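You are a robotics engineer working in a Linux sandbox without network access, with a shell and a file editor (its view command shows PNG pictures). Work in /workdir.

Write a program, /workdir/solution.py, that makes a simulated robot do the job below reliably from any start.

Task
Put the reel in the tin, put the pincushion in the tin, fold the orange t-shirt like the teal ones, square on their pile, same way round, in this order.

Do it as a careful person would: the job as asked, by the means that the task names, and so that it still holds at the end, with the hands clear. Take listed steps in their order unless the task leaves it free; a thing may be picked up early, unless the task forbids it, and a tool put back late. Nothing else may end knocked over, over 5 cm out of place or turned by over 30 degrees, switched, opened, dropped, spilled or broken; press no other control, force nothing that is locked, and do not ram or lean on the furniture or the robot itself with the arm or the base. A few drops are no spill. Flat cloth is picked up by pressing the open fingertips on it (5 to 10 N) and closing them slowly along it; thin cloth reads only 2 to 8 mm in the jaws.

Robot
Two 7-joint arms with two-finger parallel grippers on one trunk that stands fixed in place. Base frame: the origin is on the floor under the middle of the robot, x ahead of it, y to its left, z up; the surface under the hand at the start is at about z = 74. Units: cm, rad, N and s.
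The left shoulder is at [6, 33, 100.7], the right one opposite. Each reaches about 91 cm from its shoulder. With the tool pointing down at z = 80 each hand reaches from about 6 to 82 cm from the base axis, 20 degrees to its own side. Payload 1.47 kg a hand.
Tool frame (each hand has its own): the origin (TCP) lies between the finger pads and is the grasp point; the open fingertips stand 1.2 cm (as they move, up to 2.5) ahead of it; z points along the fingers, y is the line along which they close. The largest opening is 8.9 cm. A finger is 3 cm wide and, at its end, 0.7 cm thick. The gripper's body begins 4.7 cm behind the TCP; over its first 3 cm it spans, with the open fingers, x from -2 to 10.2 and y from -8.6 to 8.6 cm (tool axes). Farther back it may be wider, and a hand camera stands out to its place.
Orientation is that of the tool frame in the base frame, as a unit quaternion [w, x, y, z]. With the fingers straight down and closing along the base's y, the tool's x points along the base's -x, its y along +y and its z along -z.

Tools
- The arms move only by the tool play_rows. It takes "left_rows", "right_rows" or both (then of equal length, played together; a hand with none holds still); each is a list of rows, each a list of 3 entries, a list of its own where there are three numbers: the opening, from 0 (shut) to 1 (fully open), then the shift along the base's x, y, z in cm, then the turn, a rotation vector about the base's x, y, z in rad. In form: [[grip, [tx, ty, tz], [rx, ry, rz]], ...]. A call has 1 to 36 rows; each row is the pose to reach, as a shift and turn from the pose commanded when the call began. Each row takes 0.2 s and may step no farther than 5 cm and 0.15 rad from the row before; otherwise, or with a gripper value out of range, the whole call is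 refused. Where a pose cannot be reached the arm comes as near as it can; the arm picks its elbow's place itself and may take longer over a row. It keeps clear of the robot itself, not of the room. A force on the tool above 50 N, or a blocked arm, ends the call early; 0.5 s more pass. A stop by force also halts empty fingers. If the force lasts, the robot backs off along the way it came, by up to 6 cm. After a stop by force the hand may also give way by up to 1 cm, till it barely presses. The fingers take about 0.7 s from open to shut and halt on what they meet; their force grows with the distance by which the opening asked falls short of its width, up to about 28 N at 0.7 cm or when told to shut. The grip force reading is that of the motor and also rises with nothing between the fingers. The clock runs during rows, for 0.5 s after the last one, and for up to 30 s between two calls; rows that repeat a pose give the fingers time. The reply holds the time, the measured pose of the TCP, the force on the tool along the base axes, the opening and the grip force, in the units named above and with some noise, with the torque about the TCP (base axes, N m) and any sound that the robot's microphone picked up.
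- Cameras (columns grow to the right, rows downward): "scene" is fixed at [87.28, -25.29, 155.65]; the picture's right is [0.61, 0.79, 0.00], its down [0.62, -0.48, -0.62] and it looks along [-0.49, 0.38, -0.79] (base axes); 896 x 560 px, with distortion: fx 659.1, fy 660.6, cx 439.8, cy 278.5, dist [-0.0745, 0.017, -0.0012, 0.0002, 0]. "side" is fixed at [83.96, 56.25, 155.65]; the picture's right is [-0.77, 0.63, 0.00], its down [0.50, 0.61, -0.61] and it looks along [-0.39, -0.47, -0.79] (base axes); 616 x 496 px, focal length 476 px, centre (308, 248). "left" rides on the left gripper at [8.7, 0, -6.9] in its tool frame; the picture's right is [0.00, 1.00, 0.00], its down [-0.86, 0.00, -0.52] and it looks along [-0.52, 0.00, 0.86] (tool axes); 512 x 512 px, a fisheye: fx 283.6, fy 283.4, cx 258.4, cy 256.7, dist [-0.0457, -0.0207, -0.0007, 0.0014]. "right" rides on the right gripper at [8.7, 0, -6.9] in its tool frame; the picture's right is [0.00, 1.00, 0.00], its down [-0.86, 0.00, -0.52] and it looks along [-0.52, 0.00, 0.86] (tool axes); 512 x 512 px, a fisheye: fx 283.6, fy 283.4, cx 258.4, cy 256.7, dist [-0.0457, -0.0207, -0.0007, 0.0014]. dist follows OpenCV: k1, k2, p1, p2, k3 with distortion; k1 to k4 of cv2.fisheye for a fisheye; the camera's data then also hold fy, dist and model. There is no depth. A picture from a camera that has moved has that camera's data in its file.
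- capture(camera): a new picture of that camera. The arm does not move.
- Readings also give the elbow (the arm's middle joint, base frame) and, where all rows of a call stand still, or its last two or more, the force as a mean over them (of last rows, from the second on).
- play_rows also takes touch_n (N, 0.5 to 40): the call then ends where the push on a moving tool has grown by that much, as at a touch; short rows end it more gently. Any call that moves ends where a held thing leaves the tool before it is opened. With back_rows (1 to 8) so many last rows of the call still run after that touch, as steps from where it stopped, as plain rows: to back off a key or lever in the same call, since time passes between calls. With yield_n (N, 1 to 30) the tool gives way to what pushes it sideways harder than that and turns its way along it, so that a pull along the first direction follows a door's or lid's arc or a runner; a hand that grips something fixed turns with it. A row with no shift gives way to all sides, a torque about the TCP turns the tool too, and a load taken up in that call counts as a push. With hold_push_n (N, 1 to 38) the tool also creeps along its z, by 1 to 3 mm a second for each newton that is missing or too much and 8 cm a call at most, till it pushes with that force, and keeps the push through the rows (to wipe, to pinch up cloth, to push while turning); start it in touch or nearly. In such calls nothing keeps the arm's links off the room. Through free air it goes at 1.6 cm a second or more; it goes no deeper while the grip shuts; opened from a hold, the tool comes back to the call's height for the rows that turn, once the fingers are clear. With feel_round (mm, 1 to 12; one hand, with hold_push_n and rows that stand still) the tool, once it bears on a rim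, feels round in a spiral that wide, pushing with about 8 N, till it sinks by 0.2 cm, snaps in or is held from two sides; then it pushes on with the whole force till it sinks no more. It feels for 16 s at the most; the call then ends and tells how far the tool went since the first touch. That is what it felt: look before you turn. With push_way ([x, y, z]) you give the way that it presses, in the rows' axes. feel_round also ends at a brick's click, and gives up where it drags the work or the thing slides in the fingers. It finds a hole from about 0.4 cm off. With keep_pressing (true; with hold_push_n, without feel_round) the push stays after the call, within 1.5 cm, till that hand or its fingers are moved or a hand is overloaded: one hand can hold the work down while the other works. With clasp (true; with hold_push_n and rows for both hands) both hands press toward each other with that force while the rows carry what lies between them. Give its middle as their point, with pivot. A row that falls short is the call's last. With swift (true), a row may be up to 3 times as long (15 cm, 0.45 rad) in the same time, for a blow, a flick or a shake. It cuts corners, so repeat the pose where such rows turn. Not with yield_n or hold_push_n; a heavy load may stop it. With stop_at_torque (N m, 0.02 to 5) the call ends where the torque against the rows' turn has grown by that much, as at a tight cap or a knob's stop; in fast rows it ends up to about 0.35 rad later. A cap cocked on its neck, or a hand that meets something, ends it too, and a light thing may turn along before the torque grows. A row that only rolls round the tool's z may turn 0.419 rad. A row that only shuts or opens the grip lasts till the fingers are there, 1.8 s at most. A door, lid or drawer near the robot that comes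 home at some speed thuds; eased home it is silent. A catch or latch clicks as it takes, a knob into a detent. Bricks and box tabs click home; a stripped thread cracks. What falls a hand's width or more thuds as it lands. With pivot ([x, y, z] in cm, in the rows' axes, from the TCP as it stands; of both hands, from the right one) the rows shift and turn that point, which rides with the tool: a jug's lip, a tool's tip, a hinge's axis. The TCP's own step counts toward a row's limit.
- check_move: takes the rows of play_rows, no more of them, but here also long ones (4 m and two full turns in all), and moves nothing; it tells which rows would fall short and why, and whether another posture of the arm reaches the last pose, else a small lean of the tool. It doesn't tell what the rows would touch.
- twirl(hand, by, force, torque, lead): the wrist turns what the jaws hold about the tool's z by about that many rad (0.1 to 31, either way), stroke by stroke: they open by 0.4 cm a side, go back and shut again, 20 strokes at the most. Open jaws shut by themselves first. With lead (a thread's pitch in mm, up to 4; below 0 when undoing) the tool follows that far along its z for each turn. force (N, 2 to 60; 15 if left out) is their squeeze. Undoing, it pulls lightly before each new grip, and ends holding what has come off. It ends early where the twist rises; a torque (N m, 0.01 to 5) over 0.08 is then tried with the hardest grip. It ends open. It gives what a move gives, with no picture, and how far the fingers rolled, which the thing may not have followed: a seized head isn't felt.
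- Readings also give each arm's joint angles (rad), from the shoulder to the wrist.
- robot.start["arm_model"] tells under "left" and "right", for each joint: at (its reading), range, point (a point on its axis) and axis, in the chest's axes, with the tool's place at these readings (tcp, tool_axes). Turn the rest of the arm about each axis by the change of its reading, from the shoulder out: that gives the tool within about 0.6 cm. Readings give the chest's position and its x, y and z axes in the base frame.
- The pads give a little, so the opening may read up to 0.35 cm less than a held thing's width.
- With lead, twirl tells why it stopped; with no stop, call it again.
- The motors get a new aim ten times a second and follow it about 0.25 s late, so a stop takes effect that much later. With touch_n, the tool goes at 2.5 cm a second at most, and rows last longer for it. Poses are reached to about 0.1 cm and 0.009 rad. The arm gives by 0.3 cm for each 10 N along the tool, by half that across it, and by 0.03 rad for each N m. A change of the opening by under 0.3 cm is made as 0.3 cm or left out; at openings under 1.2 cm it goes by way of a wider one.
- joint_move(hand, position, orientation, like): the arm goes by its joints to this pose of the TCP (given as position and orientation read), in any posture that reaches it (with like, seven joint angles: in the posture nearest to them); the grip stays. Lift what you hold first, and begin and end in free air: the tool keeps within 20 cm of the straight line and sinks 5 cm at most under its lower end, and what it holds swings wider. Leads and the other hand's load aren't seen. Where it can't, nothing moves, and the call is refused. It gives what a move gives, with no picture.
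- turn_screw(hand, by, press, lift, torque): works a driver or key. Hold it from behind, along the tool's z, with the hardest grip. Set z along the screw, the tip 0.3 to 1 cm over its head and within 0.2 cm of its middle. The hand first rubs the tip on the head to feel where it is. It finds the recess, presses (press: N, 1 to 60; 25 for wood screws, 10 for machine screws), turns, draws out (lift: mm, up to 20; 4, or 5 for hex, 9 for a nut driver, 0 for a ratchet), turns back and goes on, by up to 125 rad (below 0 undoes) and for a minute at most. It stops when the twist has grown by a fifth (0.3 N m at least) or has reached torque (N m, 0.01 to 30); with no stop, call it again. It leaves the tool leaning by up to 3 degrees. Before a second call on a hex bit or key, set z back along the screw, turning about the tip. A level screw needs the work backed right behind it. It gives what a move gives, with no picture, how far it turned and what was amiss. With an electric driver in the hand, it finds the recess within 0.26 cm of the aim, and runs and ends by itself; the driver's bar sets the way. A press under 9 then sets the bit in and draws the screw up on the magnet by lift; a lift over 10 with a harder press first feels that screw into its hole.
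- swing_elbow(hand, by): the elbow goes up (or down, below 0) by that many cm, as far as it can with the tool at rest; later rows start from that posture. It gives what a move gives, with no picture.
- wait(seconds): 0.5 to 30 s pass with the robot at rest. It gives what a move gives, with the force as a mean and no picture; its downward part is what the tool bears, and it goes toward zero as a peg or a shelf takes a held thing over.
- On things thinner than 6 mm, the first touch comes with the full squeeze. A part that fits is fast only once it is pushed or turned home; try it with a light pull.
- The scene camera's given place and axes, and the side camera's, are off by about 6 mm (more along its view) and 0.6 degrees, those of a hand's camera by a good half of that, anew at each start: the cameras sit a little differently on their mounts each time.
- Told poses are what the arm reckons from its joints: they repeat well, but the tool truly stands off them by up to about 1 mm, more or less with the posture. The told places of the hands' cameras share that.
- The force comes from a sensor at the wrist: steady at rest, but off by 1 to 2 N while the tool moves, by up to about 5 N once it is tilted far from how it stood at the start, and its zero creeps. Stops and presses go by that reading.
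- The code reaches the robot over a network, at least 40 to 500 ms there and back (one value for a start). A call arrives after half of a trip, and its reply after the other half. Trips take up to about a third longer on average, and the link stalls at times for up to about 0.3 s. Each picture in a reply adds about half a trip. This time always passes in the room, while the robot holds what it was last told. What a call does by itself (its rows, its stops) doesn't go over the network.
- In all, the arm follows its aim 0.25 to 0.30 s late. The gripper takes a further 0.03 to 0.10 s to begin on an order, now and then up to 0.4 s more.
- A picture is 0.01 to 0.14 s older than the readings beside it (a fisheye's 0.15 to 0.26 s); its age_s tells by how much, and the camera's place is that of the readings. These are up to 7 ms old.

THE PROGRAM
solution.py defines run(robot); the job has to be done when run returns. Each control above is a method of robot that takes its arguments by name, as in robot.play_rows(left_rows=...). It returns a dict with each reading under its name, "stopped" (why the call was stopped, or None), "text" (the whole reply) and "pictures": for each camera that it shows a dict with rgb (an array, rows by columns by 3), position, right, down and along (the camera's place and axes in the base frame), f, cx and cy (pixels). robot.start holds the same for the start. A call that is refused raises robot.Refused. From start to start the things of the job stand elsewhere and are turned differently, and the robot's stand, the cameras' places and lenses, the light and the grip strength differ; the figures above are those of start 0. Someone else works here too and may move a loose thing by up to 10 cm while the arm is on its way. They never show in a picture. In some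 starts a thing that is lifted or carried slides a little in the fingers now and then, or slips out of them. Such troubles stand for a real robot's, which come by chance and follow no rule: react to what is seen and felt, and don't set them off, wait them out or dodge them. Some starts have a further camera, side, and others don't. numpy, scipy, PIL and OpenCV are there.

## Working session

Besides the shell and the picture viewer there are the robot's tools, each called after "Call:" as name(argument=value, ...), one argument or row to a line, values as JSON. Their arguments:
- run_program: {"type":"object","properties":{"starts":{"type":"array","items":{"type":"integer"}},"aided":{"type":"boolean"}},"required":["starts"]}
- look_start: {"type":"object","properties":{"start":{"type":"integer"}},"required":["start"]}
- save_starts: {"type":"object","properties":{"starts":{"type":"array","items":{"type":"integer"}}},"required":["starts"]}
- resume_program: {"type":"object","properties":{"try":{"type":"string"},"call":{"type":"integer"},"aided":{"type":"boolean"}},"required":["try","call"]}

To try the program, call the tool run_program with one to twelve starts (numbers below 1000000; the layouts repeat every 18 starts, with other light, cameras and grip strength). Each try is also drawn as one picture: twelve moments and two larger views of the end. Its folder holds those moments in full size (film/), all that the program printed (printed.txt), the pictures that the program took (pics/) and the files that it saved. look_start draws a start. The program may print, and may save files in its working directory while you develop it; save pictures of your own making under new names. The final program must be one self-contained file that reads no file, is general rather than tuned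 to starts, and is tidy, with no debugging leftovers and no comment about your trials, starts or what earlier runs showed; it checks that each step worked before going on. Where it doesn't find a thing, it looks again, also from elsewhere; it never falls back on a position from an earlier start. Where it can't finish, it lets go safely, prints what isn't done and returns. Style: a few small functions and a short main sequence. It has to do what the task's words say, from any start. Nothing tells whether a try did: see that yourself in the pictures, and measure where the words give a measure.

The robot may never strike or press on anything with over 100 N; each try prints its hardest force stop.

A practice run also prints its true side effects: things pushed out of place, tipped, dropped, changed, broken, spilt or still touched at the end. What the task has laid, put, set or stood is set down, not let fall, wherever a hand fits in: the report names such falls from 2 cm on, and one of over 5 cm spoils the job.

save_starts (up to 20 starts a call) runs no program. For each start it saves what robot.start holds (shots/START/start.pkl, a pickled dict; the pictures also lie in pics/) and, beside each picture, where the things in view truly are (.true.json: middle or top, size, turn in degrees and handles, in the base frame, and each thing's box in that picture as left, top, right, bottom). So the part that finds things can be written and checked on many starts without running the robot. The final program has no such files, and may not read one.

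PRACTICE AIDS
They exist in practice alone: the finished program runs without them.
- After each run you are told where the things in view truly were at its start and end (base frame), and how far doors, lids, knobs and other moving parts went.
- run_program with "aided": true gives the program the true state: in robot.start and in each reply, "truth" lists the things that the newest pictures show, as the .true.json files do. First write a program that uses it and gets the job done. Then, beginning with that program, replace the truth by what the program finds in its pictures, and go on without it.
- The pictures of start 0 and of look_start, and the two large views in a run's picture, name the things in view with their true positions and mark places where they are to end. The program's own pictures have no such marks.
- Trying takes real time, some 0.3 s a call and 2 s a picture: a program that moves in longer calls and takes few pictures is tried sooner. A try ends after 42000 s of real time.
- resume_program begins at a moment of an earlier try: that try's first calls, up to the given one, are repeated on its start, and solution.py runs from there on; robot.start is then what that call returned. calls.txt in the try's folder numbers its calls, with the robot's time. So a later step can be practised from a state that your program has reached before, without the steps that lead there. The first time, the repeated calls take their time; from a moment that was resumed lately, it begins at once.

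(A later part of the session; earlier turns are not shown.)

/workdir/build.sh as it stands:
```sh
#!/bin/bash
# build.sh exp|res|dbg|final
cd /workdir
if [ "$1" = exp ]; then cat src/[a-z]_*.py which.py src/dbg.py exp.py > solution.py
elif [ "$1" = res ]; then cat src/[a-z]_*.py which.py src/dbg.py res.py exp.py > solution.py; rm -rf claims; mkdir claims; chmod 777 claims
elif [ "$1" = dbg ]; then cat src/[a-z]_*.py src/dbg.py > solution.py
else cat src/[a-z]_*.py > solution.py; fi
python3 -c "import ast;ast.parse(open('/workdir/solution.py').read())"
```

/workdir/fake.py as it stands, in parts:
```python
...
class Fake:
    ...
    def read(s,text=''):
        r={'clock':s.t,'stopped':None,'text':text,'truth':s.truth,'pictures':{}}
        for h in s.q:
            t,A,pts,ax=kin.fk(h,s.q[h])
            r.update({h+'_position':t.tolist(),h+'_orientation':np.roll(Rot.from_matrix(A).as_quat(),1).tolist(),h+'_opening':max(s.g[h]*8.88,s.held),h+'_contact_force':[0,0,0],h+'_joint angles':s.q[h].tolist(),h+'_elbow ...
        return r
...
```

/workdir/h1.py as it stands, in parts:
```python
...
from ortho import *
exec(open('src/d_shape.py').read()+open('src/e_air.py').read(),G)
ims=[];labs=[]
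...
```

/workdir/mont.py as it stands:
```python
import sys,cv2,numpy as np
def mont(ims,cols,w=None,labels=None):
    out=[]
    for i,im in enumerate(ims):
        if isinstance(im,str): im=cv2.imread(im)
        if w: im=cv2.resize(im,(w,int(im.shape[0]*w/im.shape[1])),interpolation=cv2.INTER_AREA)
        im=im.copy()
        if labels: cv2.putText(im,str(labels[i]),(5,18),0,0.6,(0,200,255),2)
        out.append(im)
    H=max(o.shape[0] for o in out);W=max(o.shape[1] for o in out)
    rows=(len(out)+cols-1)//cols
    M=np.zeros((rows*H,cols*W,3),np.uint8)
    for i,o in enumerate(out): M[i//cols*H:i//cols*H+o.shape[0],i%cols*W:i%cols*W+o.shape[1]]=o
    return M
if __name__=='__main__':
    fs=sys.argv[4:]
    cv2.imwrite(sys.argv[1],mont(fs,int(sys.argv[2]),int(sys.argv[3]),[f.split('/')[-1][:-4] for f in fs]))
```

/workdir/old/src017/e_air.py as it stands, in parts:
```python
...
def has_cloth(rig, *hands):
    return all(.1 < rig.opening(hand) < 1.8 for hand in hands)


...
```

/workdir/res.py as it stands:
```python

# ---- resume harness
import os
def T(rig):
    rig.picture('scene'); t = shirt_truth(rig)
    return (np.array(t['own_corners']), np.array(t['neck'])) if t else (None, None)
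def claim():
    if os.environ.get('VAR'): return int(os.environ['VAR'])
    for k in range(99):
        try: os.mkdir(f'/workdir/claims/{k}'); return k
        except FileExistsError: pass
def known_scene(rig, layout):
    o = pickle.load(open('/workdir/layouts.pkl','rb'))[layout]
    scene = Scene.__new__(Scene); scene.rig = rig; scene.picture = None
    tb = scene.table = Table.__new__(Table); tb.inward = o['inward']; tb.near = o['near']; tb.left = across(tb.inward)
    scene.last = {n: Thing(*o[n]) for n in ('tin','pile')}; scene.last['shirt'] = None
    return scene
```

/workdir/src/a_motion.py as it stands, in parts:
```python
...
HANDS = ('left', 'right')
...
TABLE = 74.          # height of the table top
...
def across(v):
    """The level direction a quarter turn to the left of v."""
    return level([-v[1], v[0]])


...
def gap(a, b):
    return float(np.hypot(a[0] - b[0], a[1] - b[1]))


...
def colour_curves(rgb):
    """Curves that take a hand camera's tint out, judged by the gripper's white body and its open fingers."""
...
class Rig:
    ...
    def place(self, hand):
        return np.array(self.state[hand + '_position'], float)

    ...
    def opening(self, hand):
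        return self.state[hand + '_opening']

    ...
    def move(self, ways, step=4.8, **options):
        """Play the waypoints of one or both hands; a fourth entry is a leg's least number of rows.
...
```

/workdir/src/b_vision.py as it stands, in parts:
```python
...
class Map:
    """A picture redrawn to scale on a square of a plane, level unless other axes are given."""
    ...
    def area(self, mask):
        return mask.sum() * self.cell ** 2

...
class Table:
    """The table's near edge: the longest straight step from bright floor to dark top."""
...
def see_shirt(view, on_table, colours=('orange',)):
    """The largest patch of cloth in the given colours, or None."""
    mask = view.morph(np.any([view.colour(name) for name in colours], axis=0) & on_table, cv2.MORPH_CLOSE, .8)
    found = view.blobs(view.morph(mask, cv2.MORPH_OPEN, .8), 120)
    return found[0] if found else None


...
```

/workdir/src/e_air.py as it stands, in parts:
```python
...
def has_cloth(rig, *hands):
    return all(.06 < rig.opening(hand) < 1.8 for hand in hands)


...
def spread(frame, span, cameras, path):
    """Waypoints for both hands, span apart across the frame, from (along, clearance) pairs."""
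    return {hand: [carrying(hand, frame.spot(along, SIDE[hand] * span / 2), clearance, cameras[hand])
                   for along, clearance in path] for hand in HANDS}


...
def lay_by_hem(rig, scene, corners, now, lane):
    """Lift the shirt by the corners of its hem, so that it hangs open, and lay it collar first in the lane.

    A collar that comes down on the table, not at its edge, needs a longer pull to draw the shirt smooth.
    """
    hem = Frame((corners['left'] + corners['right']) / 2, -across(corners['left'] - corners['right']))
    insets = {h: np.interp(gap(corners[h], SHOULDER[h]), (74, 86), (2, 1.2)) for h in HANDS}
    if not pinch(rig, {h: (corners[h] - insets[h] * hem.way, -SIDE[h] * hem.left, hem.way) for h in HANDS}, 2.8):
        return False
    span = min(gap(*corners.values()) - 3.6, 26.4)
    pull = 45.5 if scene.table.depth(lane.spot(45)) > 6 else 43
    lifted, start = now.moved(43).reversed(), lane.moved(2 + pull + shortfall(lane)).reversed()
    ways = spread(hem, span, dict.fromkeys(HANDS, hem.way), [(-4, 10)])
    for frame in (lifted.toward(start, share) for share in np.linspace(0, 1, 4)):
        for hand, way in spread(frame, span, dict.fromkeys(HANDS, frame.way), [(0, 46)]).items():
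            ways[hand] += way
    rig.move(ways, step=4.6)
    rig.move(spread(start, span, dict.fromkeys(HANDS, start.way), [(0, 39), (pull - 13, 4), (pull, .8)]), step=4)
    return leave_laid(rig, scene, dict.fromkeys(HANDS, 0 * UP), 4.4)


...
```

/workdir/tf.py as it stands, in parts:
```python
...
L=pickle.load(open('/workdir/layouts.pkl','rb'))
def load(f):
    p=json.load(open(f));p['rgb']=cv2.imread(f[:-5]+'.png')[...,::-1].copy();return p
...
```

```bash
cd /workdir && cat t26.py t27.py; ls runs/025_start152/pics | grep -v json | tr '\n' ' '; diff <(sed -n '/^# -* folding/,$p' old/final025.py) <(cat src/f_fold.py src/g_pile.py src/z_main.py) | head -30; ls old
```

```text
from tf import *
from mont import mont
import types
ims=[];labs=[]
def pics(d):
    fs=sorted([f for f in glob.glob(d+'/pics/*_right.json') if 'true' not in f],key=lambda f:int(f.split('/')[-1].split('_')[0]))
    return fs
for a in sys.argv[1:]:
    run,s=a.split(':');o=L[int(s)%18];d=f'runs/{run}_start{s}'
    tb=Table.__new__(Table);tb.inward=o['inward'];tb.near=o['near'];tb.left=across(tb.inward)
    fs=pics(d);cur=colour_curves(load(fs[0])['rgb']);prev=None
    for f in fs[8:]:
        p=load(f);p['jaws']=4.4;p['rgb']=cv2.LUT(p['rgb'],cur)
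        v=Map(p,tb.spot(15,22,.4),40,.4);m=see_shirt(v,v.seen)
        if m is not None and v.area(m)>1050 and p['position'][2]>112 and p['along'][2]<-.9: break
        prev=p
    for q,c,w in((prev,tb.spot(8,11,.4),-tb.inward),(p,tb.spot(18,23,.4),-tb.left)):
        ims.append(cv2.convertScaleAbs(Map(q,c,28,28/110,rows=w,columns=across(w)).rgb[...,::-1].copy(),alpha=1.15));labs.append(f'{s} L{int(s)%18}')
cv2.imwrite('view/a.png',mont(ims,6,None,labs))
"""t27.py RUN:start first last : hand pictures, top-down"""
from tf import *
run,s=sys.argv[1].split(':');a,b=map(int,sys.argv[2:4]);o=L[int(s)%18];d=f'runs/{run}_start{s}'
tb=Table.__new__(Table);tb.inward=o['inward'];tb.near=o['near'];tb.left=across(tb.inward)
fs=sorted([f for f in glob.glob(d+'/pics/*t.json') if 'true' not in f],key=lambda f:int(f.split('/')[-1].split('_')[0]))
ims=[];labs=[]
for f in fs:
    n=int(f.split('/')[-1].split('_')[0])
    if a<=n<=b:
        p=load(f);p['jaws']=4.4
        ims.append(cv2.convertScaleAbs(Map(p,tb.spot(15,22,.4),36,36/160,rows=-tb.left,columns=across(-tb.left)).rgb[...,::-1].copy(),alpha=1.15));labs.append(str(n))
cv2.imwrite('view/a.png',mont(ims,4,None,labs))
000_left.png 000_right.png 000_scene.png 000_side.png 004_left.png 005_right.png 007_left.png 009_left.png 011_left.png 012_left.png 015_left.png 021_left.png 030_left.png 032_left.png 034_left.png 037_left.png 039_left.png 040_left.png 043_left.png 049_left.png 058_left.png 060_left.png 063_right.png 065_right.png 067_left.png 070_right.png 072_right.png 085_right.png 088_left.png 090_left.png 097_right.png 099_right.png 106_left.png 116_left.png 132_left.png 146_left.png 155_left.png 166_left.png 169_right.png 179_right.png 184_left.png 193_right.png 195_right.png 207_right.png 210_left.png 212_left.png 214_left.png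 216_left.png 218_left.png 0a1,2
> 
> 
9,12d10
< def half_widths(frame, cloth, sign, stations):
<     return np.array([extent(frame, cloth, sign * frame.left, -sign * along) for along in stations])
< 
< 
50c48
<     end = frame.spot(min(along, 3), sign * np.clip(16.5 - width, 2.6, 4.6))
---
>     end = frame.spot(min(along, 3 + max(q[:, 0].min(), 0)), sign * np.clip(16.5 - width, 2.6, 4.6))
253,260c251,266
<     """Lower whatever the hands hold onto the table, open them and lift them clear."""
<     for hand in HANDS:
<         if not rig.jaws[hand] and rig.opening(hand) > .06:
<             camera = rig.turn(hand).apply([1, 0, 0]) + 1e-3 * outward(hand, rig.place(hand))
<             spot = free_spot(scene, hand) if rig.place(hand)[2] > TABLE + 14 else rig.place(hand)
<             rig.move({hand: [carrying(hand, spot, height, camera) for height in (max(rig.place(hand)[2] - TABLE, 9), 9)]})
<             rig.move({hand: carrying(hand, spot, .5, camera)}, step=1.5, touch_n=4)
<             let_go(rig, {hand: 0 * UP}, 6)
---
>     """Lower what is held onto the table with one hand, at a free place if it is up in the air, and let go."""
>     holding = [hand for hand in HANDS if not rig.jaws[hand] and rig.opening(hand) > .06]
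>     if not holding:
>         return
>     scene.last['shirt'] = None if has_cloth(rig, *holding) else scene.last['shirt']
>     spot, inward = free_spot(scene, 14), scene.table.inward
>     hand = min(holding, key=lambda h: gap(spot, SHOULDER[h]))
>     if not rig.jaws[OTHER[hand]]:
d_air007.py
dbg025.py
dbg026.py
e_air008.py
e_fold007.py
exp007.py
exp007b.py
exp008.py
exp009.py
exp012.py
exp013.py
exp015.py
final025.py
src013
src014
src016
src017
src018
src019
src024
src025
src025pre
```

```bash
cd /workdir
cat > t34.py <<'E'
"""t34.py RUN:start ... : the pictures from the flat shirt on, top-down, centred on the orange cloth"""
from tf import *
ims=[];labs=[];N=7
for a in sys.argv[1:]:
    run,s=a.split(':');o=L[int(s)%18];d=f'runs/{run}_start{s}'
    tb=Table.__new__(Table);tb.inward=o['inward'];tb.near=o['near'];tb.left=across(tb.inward)
    fs=sorted([f for f in glob.glob(d+'/pics/*t.json') if 'true' not in f],key=lambda f:int(f.split('/')[-1].split('_')[0]))
    row=[];on=False
    for f in fs[8:]:
        p=load(f);p['jaws']=4.4;h=f[:-5].split('_')[-1];p['rgb']=cv2.LUT(p['rgb'],colour_curves(load([x for x in fs if h in x][0])['rgb']))
        if p['along'][2]>-.85: continue
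        c=np.array(p['position'])+np.array(p['along'])*(p['position'][2]-74.6)/-p['along'][2]
        v=Map(p,c,40,.4);m=see_shirt(v,v.seen)
        if m is None: continue
        if v.area(m)>1150: on=True
        mid=v.points[m].mean(0)
        if on and gap(mid,c)<16 and len(row)<N:
            row.append(cv2.convertScaleAbs(Map(p,mid,26,26/95,rows=-tb.inward,columns=across(-tb.inward)*-1).rgb[...,::-1].copy(),alpha=1.15));labs.append(s+' '+f.split('/')[-1][:3])
    labs+=['']*(N-len(row));ims+=row+[np.zeros_like(row[0])]*(N-len(row))
cv2.imwrite('view/a.png',mont(ims,N,None,labs))
E
python3 t34.py 025:149 025:150 025:151 025:152 025:154 025:155
```

```text
Traceback (most recent call last):
  File "/workdir/t34.py", line 19, in <module>
    labs+=['']*(N-len(row));ims+=row+[np.zeros_like(row[0])]*(N-len(row))
                                                    ~~~^^^
IndexError: list index out of range
```

View /workdir/view/a.png

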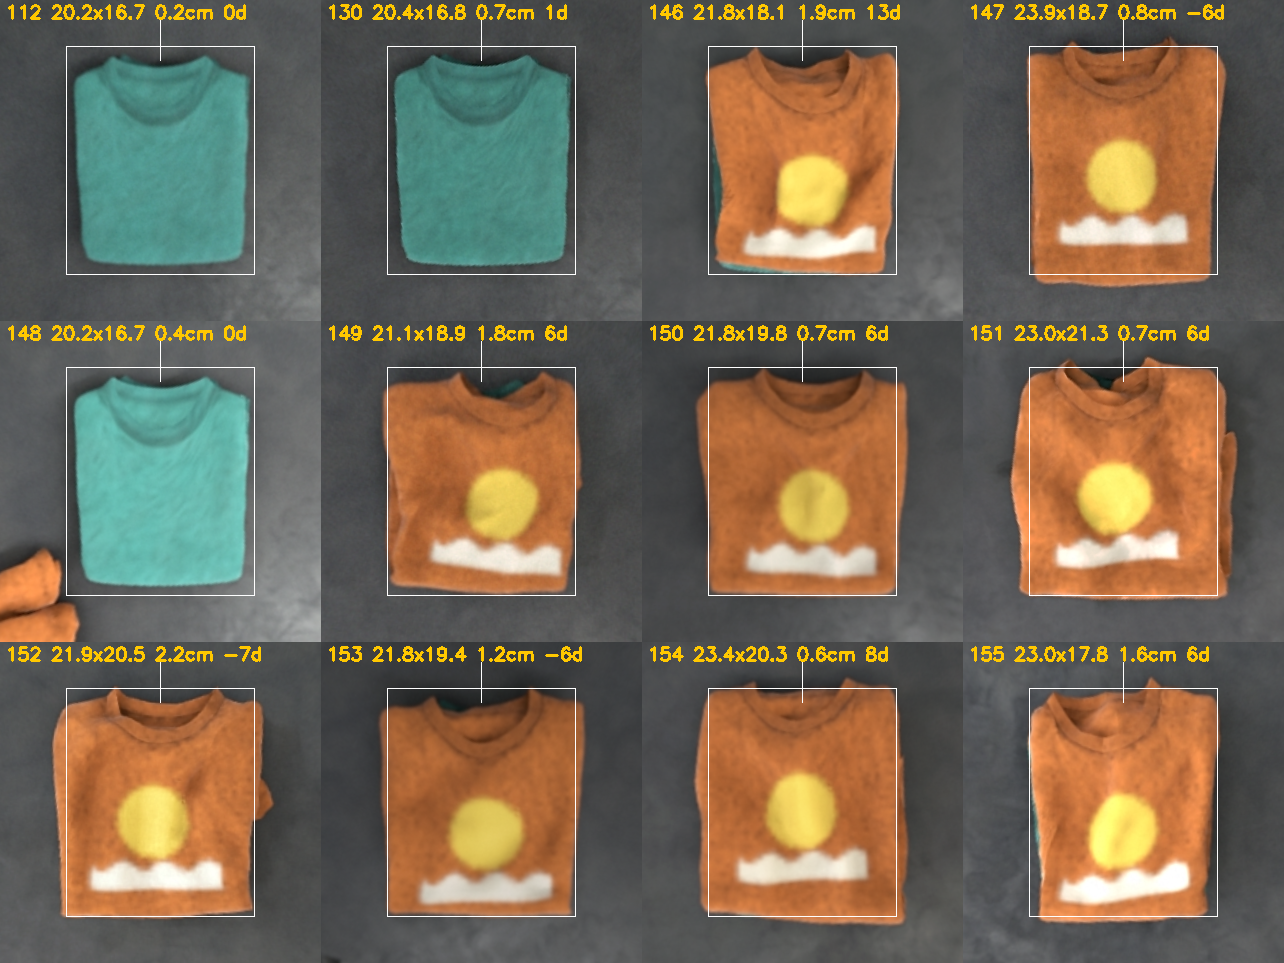

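```bash
cd /workdir && python3 - <<'E'
s=open('t34.py').read()
s=s.replace("if p['along'][2]>-.85: continue","if p['along'][2]>-.6: continue").replace("v.area(m)>1150","v.area(m)>1080").replace("gap(mid,c)<16","gap(mid,c)<26").replace("np.zeros_like(row[0])","np.zeros((191,191,3),'u1')").replace("c=np.array(p['position'])+np.array(p['along'])*(p['position'][2]-74.6)/-p['along'][2]","c=np.array(p['position'])+np.array(p['along'])*(p['position'][2]-74.6)/-p['along'][2]")
open('t34.py','w').write(s)
E
python3 t34.py 025:149 025:150 025:151 025:152 025:154 025:155 && echo ok
```

```text
ok
```

View /workdir/view/a.png

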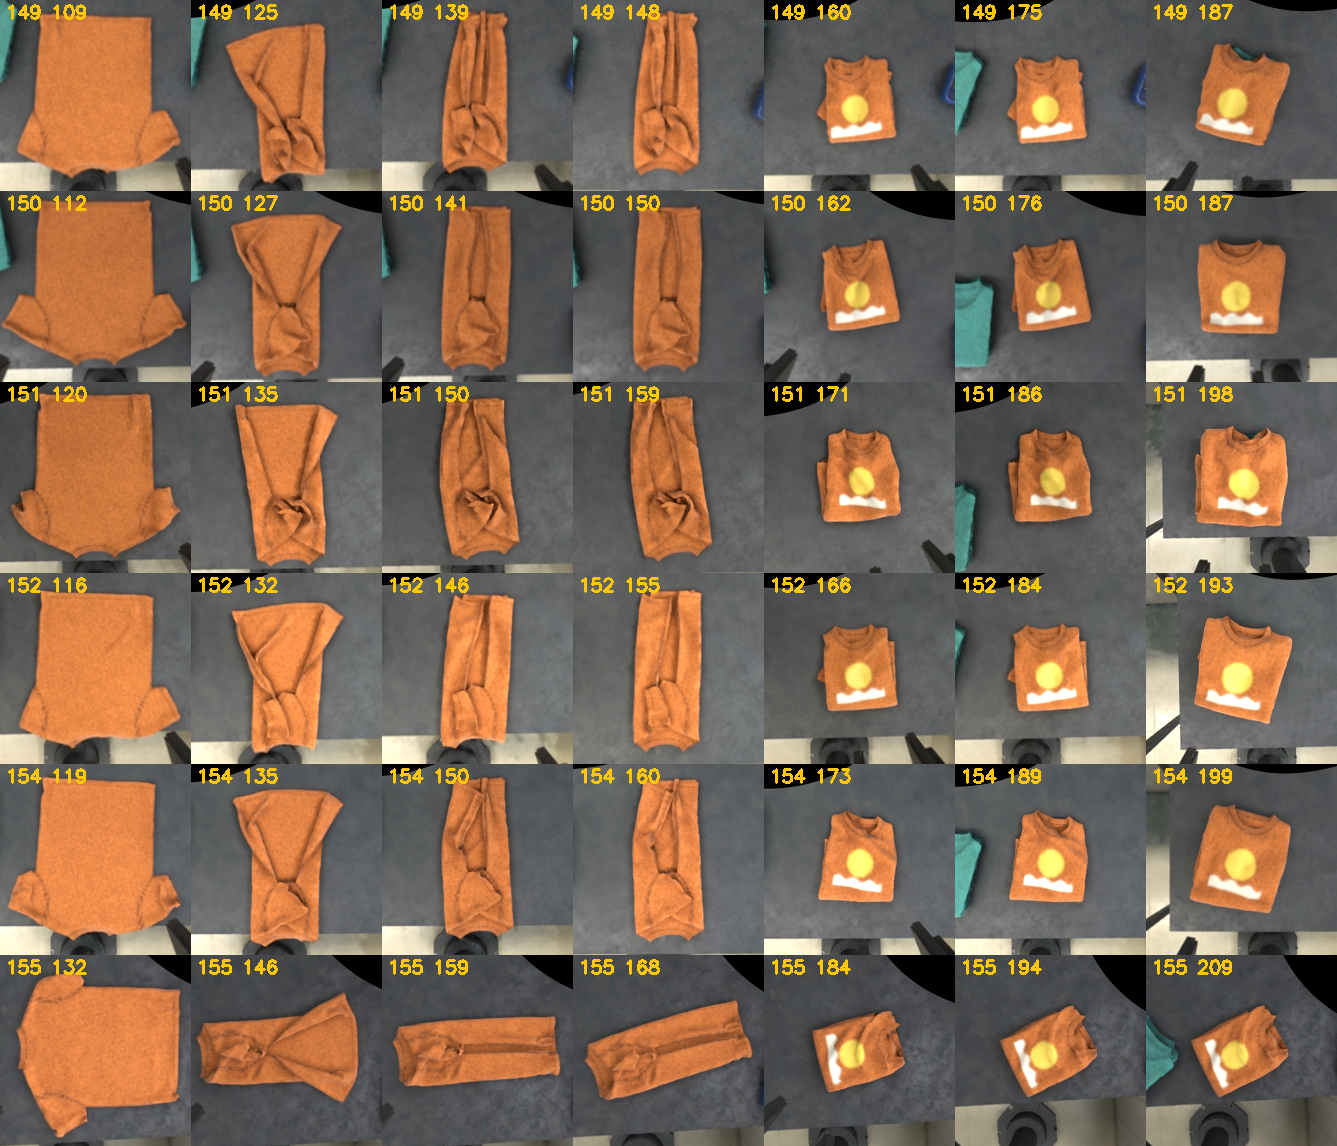

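```bash
cd /workdir && python3 - <<'E'
s=open('src/e_air.py').read()
s=s.replace("return all(.06 < rig.opening(hand) < 1.8 for hand in hands)","return all(.1 < rig.opening(hand) < 1.8 for hand in hands)")
old="""    rig.move(spread(start, span, dict.fromkeys(HANDS, start.way), [(0, 39), (pull - 13, 4), (pull, .8)]), step=4)
"""
new="""    landing = spread(start, span, dict.fromkeys(HANDS, start.way), [(0, 39), (pull - 13, 4), (pull, .8)])
    rig.move(landing, step=4)
    if rig.place('left')[2] > TABLE + 35:    # the arms were in each other's way at the start
        rig.move({hand: way[1:] for hand, way in landing.items()}, step=4)
"""
assert old in s
s=s.replace(old,new)
open('src/e_air.py','w').write(s)
E
cat src/b_vision.py src/c_tin.py
```

```text
# ---------------------------------------------------------------- seeing

HUES = {'orange': (12, 34, .4), 'red': (-15, 11, .42), 'blue': (205, 245, .33), 'teal': (145, 194, .25),
        'yellow': (36, 70, .25)}     # from, to, least saturation


def project(picture, points):
    """Pixel columns and rows of points, and whether the camera has a free view of them."""
    axes = np.array([picture['right'], picture['down'], picture['along']], 'f4')
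    x, y, z = np.moveaxis((points - np.array(picture['position'])).astype('f4') @ axes.T, -1, 0)
    k = picture.get('dist', np.zeros(5))
    if picture.get('model') == 'fisheye':
        r = np.hypot(x, y) + 1e-6
        theta = np.arctan2(r, z)
        scale = theta * np.polyval([*k[3::-1], 1], theta ** 2) / r
        u, v = x * scale, y * scale
        between_fingers = (np.abs(u) < .29) & (v < .5) & ((picture.get('jaws') or 0) > 8.5)
        free = (theta < 1.) & ((v < .06) | between_fingers)
    else:
        u, v = x / np.maximum(z, 1), y / np.maximum(z, 1)
        r2 = np.minimum(u * u + v * v, 2)
        scale = np.polyval([k[4], k[1], k[0], 1], r2)
        u, v, free = u * scale, v * scale, (z > 1) & (r2 < 1.2)
    u, v = u * picture['f'] + picture['cx'], v * picture.get('fy', picture['f']) + picture['cy']
    height, width = picture['rgb'].shape[:2]
    return u.astype('f4'), v.astype('f4'), free & (u > 1) & (v > 1) & (u < width - 2) & (v < height - 2)


class Map:
    """A picture redrawn to scale on a square of a plane, level unless other axes are given."""

    def __init__(self, picture, middle, half, cell, rows=(1, 0, 0), columns=(0, 1, 0)):
        self.cell, self.axes = cell, np.array([rows, columns], float)
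        self.origin = middle - half * self.axes.sum(0)
        size = int(2 * half / cell) + 1
        self.points = self.spot(np.moveaxis(np.indices((size, size)), 0, -1))
        u, v, self.seen = project(picture, self.points)
        self.rgb = cv2.remap(picture['rgb'], u, v, cv2.INTER_LINEAR)
        hsv = cv2.cvtColor(cv2.blur(self.rgb.astype('f4') / 255, (2, 2)), cv2.COLOR_RGB2HSV)
        self.hue, self.saturation, self.value = (hsv[..., 0] + 30) % 360 - 30, hsv[..., 1], hsv[..., 2]

    def spot(self, index):
        return self.origin + np.asarray(index) @ self.axes * self.cell

    def colour(self, name):
        low, high, strength = HUES[name]
        return (self.hue > low) & (self.hue < high) & (self.saturation > strength) & (self.value > .1) & self.seen

    def morph(self, mask, operation, width):
        size = int(width / self.cell) | 1
        disc = cv2.getStructuringElement(cv2.MORPH_ELLIPSE, (size, size))
        return cv2.morphologyEx(mask.astype('u1'), operation, disc) > 0

    def area(self, mask):
        return mask.sum() * self.cell ** 2

    def blobs(self, mask, least, most=np.inf):
        """The filled patches of a mask with an area in the given range, largest first."""
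        labels, _ = ndimage.label(ndimage.binary_fill_holes(mask))
        areas = np.bincount(labels.ravel()) * self.cell ** 2
        return [labels == i for i in np.argsort(-areas) if i and least < areas[i] < most]

    def whole(self, mask):
        """Whether a patch lies entirely within what was seen."""
        rim = ndimage.binary_dilation(mask, iterations=2)
        return self.seen[rim].all() and not (rim[[0, -1]].any() or rim[:, [0, -1]].any())

    def box(self, mask):
        """Middle, long direction, length and width of the smallest rectangle round a patch."""
        middle, (a, b), turn = cv2.minAreaRect(np.argwhere(mask).astype('f4'))
        turn = np.radians(turn if a >= b else turn + 90)
        return Thing(self.spot(middle), np.array([np.cos(turn), np.sin(turn)]) @ self.axes,
                     (max(a, b) + .5) * self.cell, (min(a, b) + .5) * self.cell)


class Thing:
    """A rectangle on the table."""

    def __init__(self, middle, way, length, width):
        self.middle, self.way, self.length, self.width = middle, way, length, width

    def distance(self, points):
        """How far points lie outside the rectangle (below 0: inside)."""
        offset = points - self.middle
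        along = np.abs(offset @ self.way) - self.length / 2
        side = np.abs(offset @ across(self.way)) - self.width / 2
        return np.hypot(np.maximum(along, 0), np.maximum(side, 0)) + np.minimum(np.maximum(along, side), 0)

    def outline(self):
        grid = np.linspace(-.5, .5, 5)
        return np.array([self.middle + a * self.length * self.way + b * self.width * across(self.way)
                         for a in grid for b in grid if .5 in (abs(a), abs(b))])


def brightness_steps(picture):
    """Places in the table's plane where bright meets dark, each with the way to the dark side."""
    view = Map(picture, np.array([50, -15, TABLE]), 80, .5)
    slope = np.stack(np.gradient(cv2.GaussianBlur(np.log(view.value + .03), (0, 0), 1.5)), -1)
    steep = np.linalg.norm(slope, axis=-1)
    strong = ndimage.binary_erosion(view.seen, iterations=5) & (steep > .035) & ~view.morph(
        view.saturation > .4, cv2.MORPH_DILATE, 4)
    return np.hstack([view.points[strong][:, :2], -slope[strong] / steep[strong][:, None]])


def longest_step(steps, way):
    """The weight and the place along way of the longest straight step that gets darker that way."""
    votes, places = np.histogram(steps[steps[:, 2:] @ way[:2] > .97, :2] @ way[:2], np.arange(28, 70, .5))
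    votes = ndimage.gaussian_filter1d(votes.astype(float), 2)
    return votes.max(), places[votes.argmax()] + .25


class Table:
    """The table's near edge: the longest straight step from bright floor to dark top."""

    def __init__(self, pictures):
        steps = np.concatenate([brightness_steps(picture) for picture in pictures])
        ways = [turned([1, 0, 0], degrees) for degrees in np.arange(-65, 65.1, .5)]
        self.inward = max(ways, key=lambda way: longest_step(steps, way)[0])
        self.left = across(self.inward)
        weight, self.near = longest_step(steps, self.inward)
        if not weight:
            raise Failed("the table's edge was not found")

    def free_to_right(self, picture, p):
        """How far to the right of the teal pile at p the dark top is seen to go on."""
        view = Map(picture, self.spot(p @ self.left - 28, 30), 28, .5, rows=-self.left, columns=self.inward)
        least = view.rgb.min(-1)
        band = view.seen & (self.depth(view.points) < 32) & ~view.morph(view.colour('teal'), cv2.MORPH_DILATE, 3)
        dark = band & (least < 1.3 * np.median(least[:32][band[:32]]))
        return 12 + view.cell * np.argmax(np.r_[dark.sum(1) <= .7 * band.sum(1), True][24:])

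    def depth(self, points):
        return points @ self.inward - self.near

    def spot(self, sideways, depth, height=0.):
        return self.left * sideways + self.inward * (self.near + depth) + UP * (TABLE + height)

    def covers(self, points):
        return (self.depth(points) > -2) & (self.depth(points) < 66)


def see_small(view, on_table, colour):
    """The reel (orange, with pale ends) or the pincushion (red, on a pale base)."""
    coloured = view.colour(colour) & on_table
    if colour == 'red':
        found = view.blobs(view.morph(coloured, cv2.MORPH_OPEN, 1.2), 5, 30)
    else:
        least = view.rgb.min(-1)
        pale = (least > 1.35 * np.median(least[on_table & view.seen])) & on_table
        shirt = view.morph(view.morph(coloured, cv2.MORPH_CLOSE, .6), cv2.MORPH_OPEN, 5)
        coloured &= ~view.morph(shirt, cv2.MORPH_DILATE, 1)
        pale &= view.morph(coloured, cv2.MORPH_DILATE, 2)
        found = view.blobs(view.morph(view.morph(coloured | pale, cv2.MORPH_CLOSE, .6), cv2.MORPH_OPEN, 1.6), 5, 30)
        found = [b for b in found if view.area(b & pale) > .35 and view.area(b & coloured) > 2]
        found.sort(key=lambda b: -view.area(b & pale))
    return next((view.box(b) for b in found if view.whole(b)), None)


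def see_tin(view, on_table):
    mask = view.morph(view.colour('blue') & on_table, cv2.MORPH_CLOSE, 1.5)
    found = view.blobs(view.morph(mask, cv2.MORPH_OPEN, .8), 90, 280)
    return next((view.box(b) for b in found if view.whole(b)), None)


def see_pile(view, on_table):
    """The teal pile, with its direction toward the collar."""
    found = view.blobs(view.morph(view.colour('teal') & on_table, cv2.MORPH_OPEN, 2), 250, 800)
    if not found or not view.whole(found[0]):
        return None
    pile = view.box(found[0])
    shade = np.log(view.value + .03)
    marks = np.abs(ndimage.gaussian_filter(shade, .3 / view.cell) - ndimage.gaussian_filter(shade, 1. / view.cell))
    ends = [Thing(pile.middle + sign * 5.5 * pile.way, pile.way, 6, 11).distance(view.points) < 0 for sign in (1, -1)]
    if marks[ends[1]].mean() > marks[ends[0]].mean():
        pile.way = -pile.way
    return pile


def see_shirt(view, on_table, colours=('orange',)):
    """The largest patch of cloth in the given colours, or None."""
    mask = view.morph(np.any([view.colour(name) for name in colours], axis=0) & on_table, cv2.MORPH_CLOSE, .8)
    found = view.blobs(view.morph(mask, cv2.MORPH_OPEN, .8), 120)
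    return found[0] if found else None


def see_heap(view, on_table):
    """The shirt, or a good part of it: spread out, it may not fit into a picture."""
    mask = see_shirt(view, on_table)
    return view.box(mask) if mask is not None and view.area(mask) > 200 else None


SEEN_AT = {'reel': 1.6, 'pincushion': 2.2, 'tin': 3.2, 'pile': 4., 'shirt': 1.}    # height of each outline


def see(name, picture, table, near=None):
    """Find a thing in a picture, near a given place or anywhere on the table; None if it isn't there."""
    z = TABLE + SEEN_AT[name]
    if near is None:
        view = Map(picture, at(picture['position'], z), 55, .25)
    else:
        view = Map(picture, at(near, z), 34 if name in ('pile', 'shirt') else 22, .15)
    on_table = table.covers(view.points) & view.seen
    if not on_table.any():
        return None
    if name in ('reel', 'pincushion'):
        return see_small(view, on_table, 'orange' if name == 'reel' else 'red')
    return {'tin': see_tin, 'pile': see_pile, 'shirt': see_heap}[name](view, on_table)


# ---------------------------------------------------------------- looking round

def overlook(hand, target, height):
    """A pose from which the hand's camera sees the target from about that far above."""
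    way = outward(hand, target)
    for tilt in range(8, 71, 2) if gap(target, SHOULDER[hand]) > 53 else range(8, -25, -2):
        z, sight = lean(way, tilt), lean(way, tilt - 8)
        eye = at(target, TABLE) - sight * height
        p = eye - 8.7 * wrist_axes(hand, eye, z)[:, 0] + 6.9 * z
        cramp = max(0, 33 - wrist(hand, p, z) @ way)
        p += way * cramp
        if cramp < 1 and np.linalg.norm(wrist(hand, p, z)) < REACH:
            break
    return p, rolled(hand, p, z, 0)


class Scene:
    """What is known of the table and where the things were last seen."""

    def __init__(self, rig):
        self.rig, self.last, self.picture = rig, {}, None
        pictures = [rig.picture(h, fresh=False) for h in HANDS]
        rig.unwind()
        pictures = [rig.picture(h) for h in HANDS] + pictures
        self.table = Table(pictures)
        for name in SEEN_AT:
            self.last[name] = next(filter(None, (see(name, p, self.table) for p in pictures)), None)

    def view(self, target, height, hand=None):
        """A picture of the target from above, taken by the given hand or else the nearer one."""
        hand = hand or nearest_hand(target)
        aim = {hand: overlook(hand, target, height)}
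        if not self.rig.reach(aim):
            self.rig.reach(aim)
        self.picture = self.rig.picture(hand)
        return self.picture

    def find(self, name, hand=None):
        """Look closely at a thing where it was last seen; if it isn't there, search the table."""
        height = 40 if name in ('pile', 'shirt') else 30
        hands = [hand] if hand else HANDS
        lookouts = [(h, SHOULDER[h] + far * np.array([np.cos(a), np.sin(a), 0]))
                    for far in (60, 76) for a in (0, -.8, .6) for h in hands if a * SIDE[h] < .5 or h == 'right']
        for lookout in [None] + lookouts:
            if lookout:
                self.last[name] = see(name, self.view(lookout[1], 46, lookout[0]), self.table) or self.last[name]
            for _ in range(3):
                guess = self.last[name]
                if guess is None:
                    break
                self.last[name] = thing = see(name, self.view(guess.middle, height, hand), self.table, guess.middle)
                if thing and gap(thing.middle, guess.middle) < 5:
                    return thing
        raise Failed(f'the {name} was not found')


# ---------------------------------------------------------------- reel and pincushion

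def standing(p, turn, clearance):
    """The TCP's place when the pads' ends are at p and the fingertips clear the table by so much."""
    z = turn.apply(UP)
    return at(p - 1.2 * z, TABLE + clearance - TIPS * z[2] + 1.5 * np.hypot(z[0], z[1]))


def tilt_of(turn):
    return np.degrees(np.arccos(np.clip(-turn.apply(UP)[2], -1, 1)))


def grips(name, thing, hand, picture):
    """Ways to take a thing as (orientation, width), those with free room and little lean first."""
    view = Map(picture, thing.middle, 9, .2)
    clutter = (view.saturation > .35) & (thing.distance(view.points) > .8)
    if name == 'reel':
        ways = [(across(thing.way), 3., 0), (thing.way, 4.4, 12)]
    else:
        ways = [(Rot.from_rotvec(UP * a).apply(across(outward(hand, thing.middle))), 4.2, 5 * abs(a))
                for a in np.linspace(-1.5, 1.5, 9)]
    rated = []
    for closing, width, dislike in ways:
        turn = upright(hand, at(thing.middle, TABLE + 6), closing)
        if turn is not None:
            fingers = Thing(thing.middle, closing, width + 5, 3.6).distance(view.points) < 0
            rated.append((dislike + tilt_of(turn) + 8 * view.area(clutter & fingers), turn, width))
    return [r[1:] for r in sorted(rated, key=lambda r: r[0])]


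def holds(rig, hand, width):
    return abs(rig.opening(hand) - width) < 1.6


def pick(rig, scene, name, hand):
    """Take the reel or the pincushion; returns its width in the jaws and the tool's lean, or None."""
    thing = scene.find(name, hand)
    ways = grips(name, thing, hand, rig.picture(hand))
    if not ways:
        return None
    turn, width = ways[0]
    p = standing(thing.middle, turn, .4)
    rig.reach({hand: (p + 7 * UP, turn, width + 2.2)})
    again = see(name, rig.picture(hand), scene.table, thing.middle)
    if again and gap(again.middle, thing.middle) > 1.5:
        scene.last[name] = again
        return None
    rig.move({hand: (p, turn, None)}, step=2, touch_n=6)
    if rig.place(hand)[2] < p[2] + .8:
        rig.move({hand: (None, None, 0, 2)})
    if rig.jaws[hand] or not holds(rig, hand, width):
        rig.move({hand: [(None, None, width + 2.2), (p + 10 * UP, None, None)]})
        return None
    rig.move({hand: (p + 10 * UP, None, None)}, step=2.5)
    return width, tilt_of(turn)


def set_down(rig, hand, spot, turn, floor, width):
    """Lower what the hand holds until it stands on the floor at spot, let go and rise."""
    p = standing(spot, turn, floor + .4)
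    rig.reach({hand: (p + 8 * UP, turn)})
    if holds(rig, hand, width):
        rig.move({hand: (p + 3.5 * UP, turn, None)}, step=2.5)
        rig.move({hand: (p - .3 * UP, turn, None)}, step=1, touch_n=3)
        rig.move({hand: [(None, None, width + 1.4, 3), (p + 10 * UP, None, None)]}, step=2.5)
    rig.move({hand: (None, None, OPEN)})


def free_spot(scene, margin):
    """The place that both hands reach best among those with such a margin to the table's edge and the things."""
    spots = np.array([scene.table.spot(s, d) for s in range(-50, 51, 2) for d in range(margin, 30, 2)])
    room = np.min([t.distance(spots) for t in scene.last.values() if t], axis=0, initial=99)
    far = np.array([max(gap(p, SHOULDER[hand]) for hand in HANDS) for p in spots])
    return spots[np.argmin(far + 10 * np.maximum(margin + 1 - room, 0))]


def slot(scene, name, tin):
    """The place in the tin for a thing: in the half that the other thing leaves free."""
    other = scene.last['reel' if name == 'pincushion' else 'pincushion']
    inside = other and tin.distance(other.middle) < 0
    halves = [tin.middle + sign * 2.9 * tin.way for sign in (1, -1)]
    return max(halves, key=lambda p: gap(p, other.middle) if inside else -np.linalg.norm(p[:2]))


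def put_in_tin(rig, scene, name):
    for _ in range(8):
        tin = scene.find('tin')
        thing = scene.find(name)
        if tin.distance(thing.middle) < -1:
            return
        hand = nearest_hand(thing.middle, tin.middle)
        passing = max(gap(t.middle, SHOULDER[hand]) for t in (thing, tin)) > 78
        hand = nearest_hand(thing.middle) if passing else hand
        passing = passing and hand != nearest_hand(tin.middle)
        held = pick(rig, scene, name, hand)
        if not held:
            rig.move({hand: (None, None, OPEN)})
            continue
        width, tilt = held
        if passing:
            spot = free_spot(scene, 6)
            closings, floor = [across(outward(hand, spot))], 0
        else:
            tin = scene.find('tin', hand)
            spot, closings, floor = slot(scene, name, tin), [across(tin.way), tin.way], .4
        turns = [upright(hand, at(spot, TABLE + 8), c, tilt) for c in closings]
        turn = min((t for t in turns if t is not None), key=lambda t: tilt_of(t) // 12)
        set_down(rig, hand, spot, turn, floor, width)
        scene.last[name] = Thing(spot, tin.way, 4, 4)
    raise Failed(f'the {name} could not be put in the tin')
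```

```bash
cd /workdir && ./build.sh dbg && (for n in 0 2 4 7 11 14; do (D=$n timeout 500 python3 dry.py $n > /tmp/dry_$n.txt 2>&1 &) ; done; sleep 1; while pgrep -f 'dry.py' >/dev/null; do sleep 3; done); for n in 0 2 4 7 11 14; do grep -v '^    ' /tmp/dry_$n.txt | grep -E '==|Not done|Error|  t |Trace' | tr '\n' ' '; echo; done; ./build.sh final; python3 -m pyflakes solution.py 2>&1 | head; wc -l solution.py; awk 'length>130' solution.py | wc -l; grep -n 'print\|open(\|truth\|import' solution.py
```

```text
== 0   t 194 
== 2   t 249 
== 4   t 249 
== 7   t 208 
== 11   t 250 
== 14   t 221 
python3.13: No module named pyflakes
1606 solution.py
0
5:from contextlib import suppress
6:from itertools import product
8:import cv2
9:import numpy as np
10:from scipy import ndimage
11:from scipy.optimize import least_squares
12:from scipy.spatial.transform import Rotation as Rot
1601:        print(f"Not done: {', '.join(to_do)} ({trouble}).")
```

```bash
cd /workdir && python3 - <<'E'
import ast,re
s=open('solution.py').read();t=ast.parse(s)
names=[n.name for n in ast.walk(t) if isinstance(n,(ast.FunctionDef,ast.ClassDef))]+[x.id for n in t.body if isinstance(n,ast.Assign) for x in n.targets if isinstance(x,ast.Name)]
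print([n for n in names if len(re.findall(r'\b'+n+r'\b',s))<2 and not n.startswith('__')])
print(max((n.end_lineno-n.lineno+1,n.name) for n in ast.walk(t) if isinstance(n,ast.FunctionDef)))
E
cp solution.py old/final029.py; mkdir -p old/src029 && cp src/*.py old/src029/
```

```text
[]
(26, 'put_in_tin')
```

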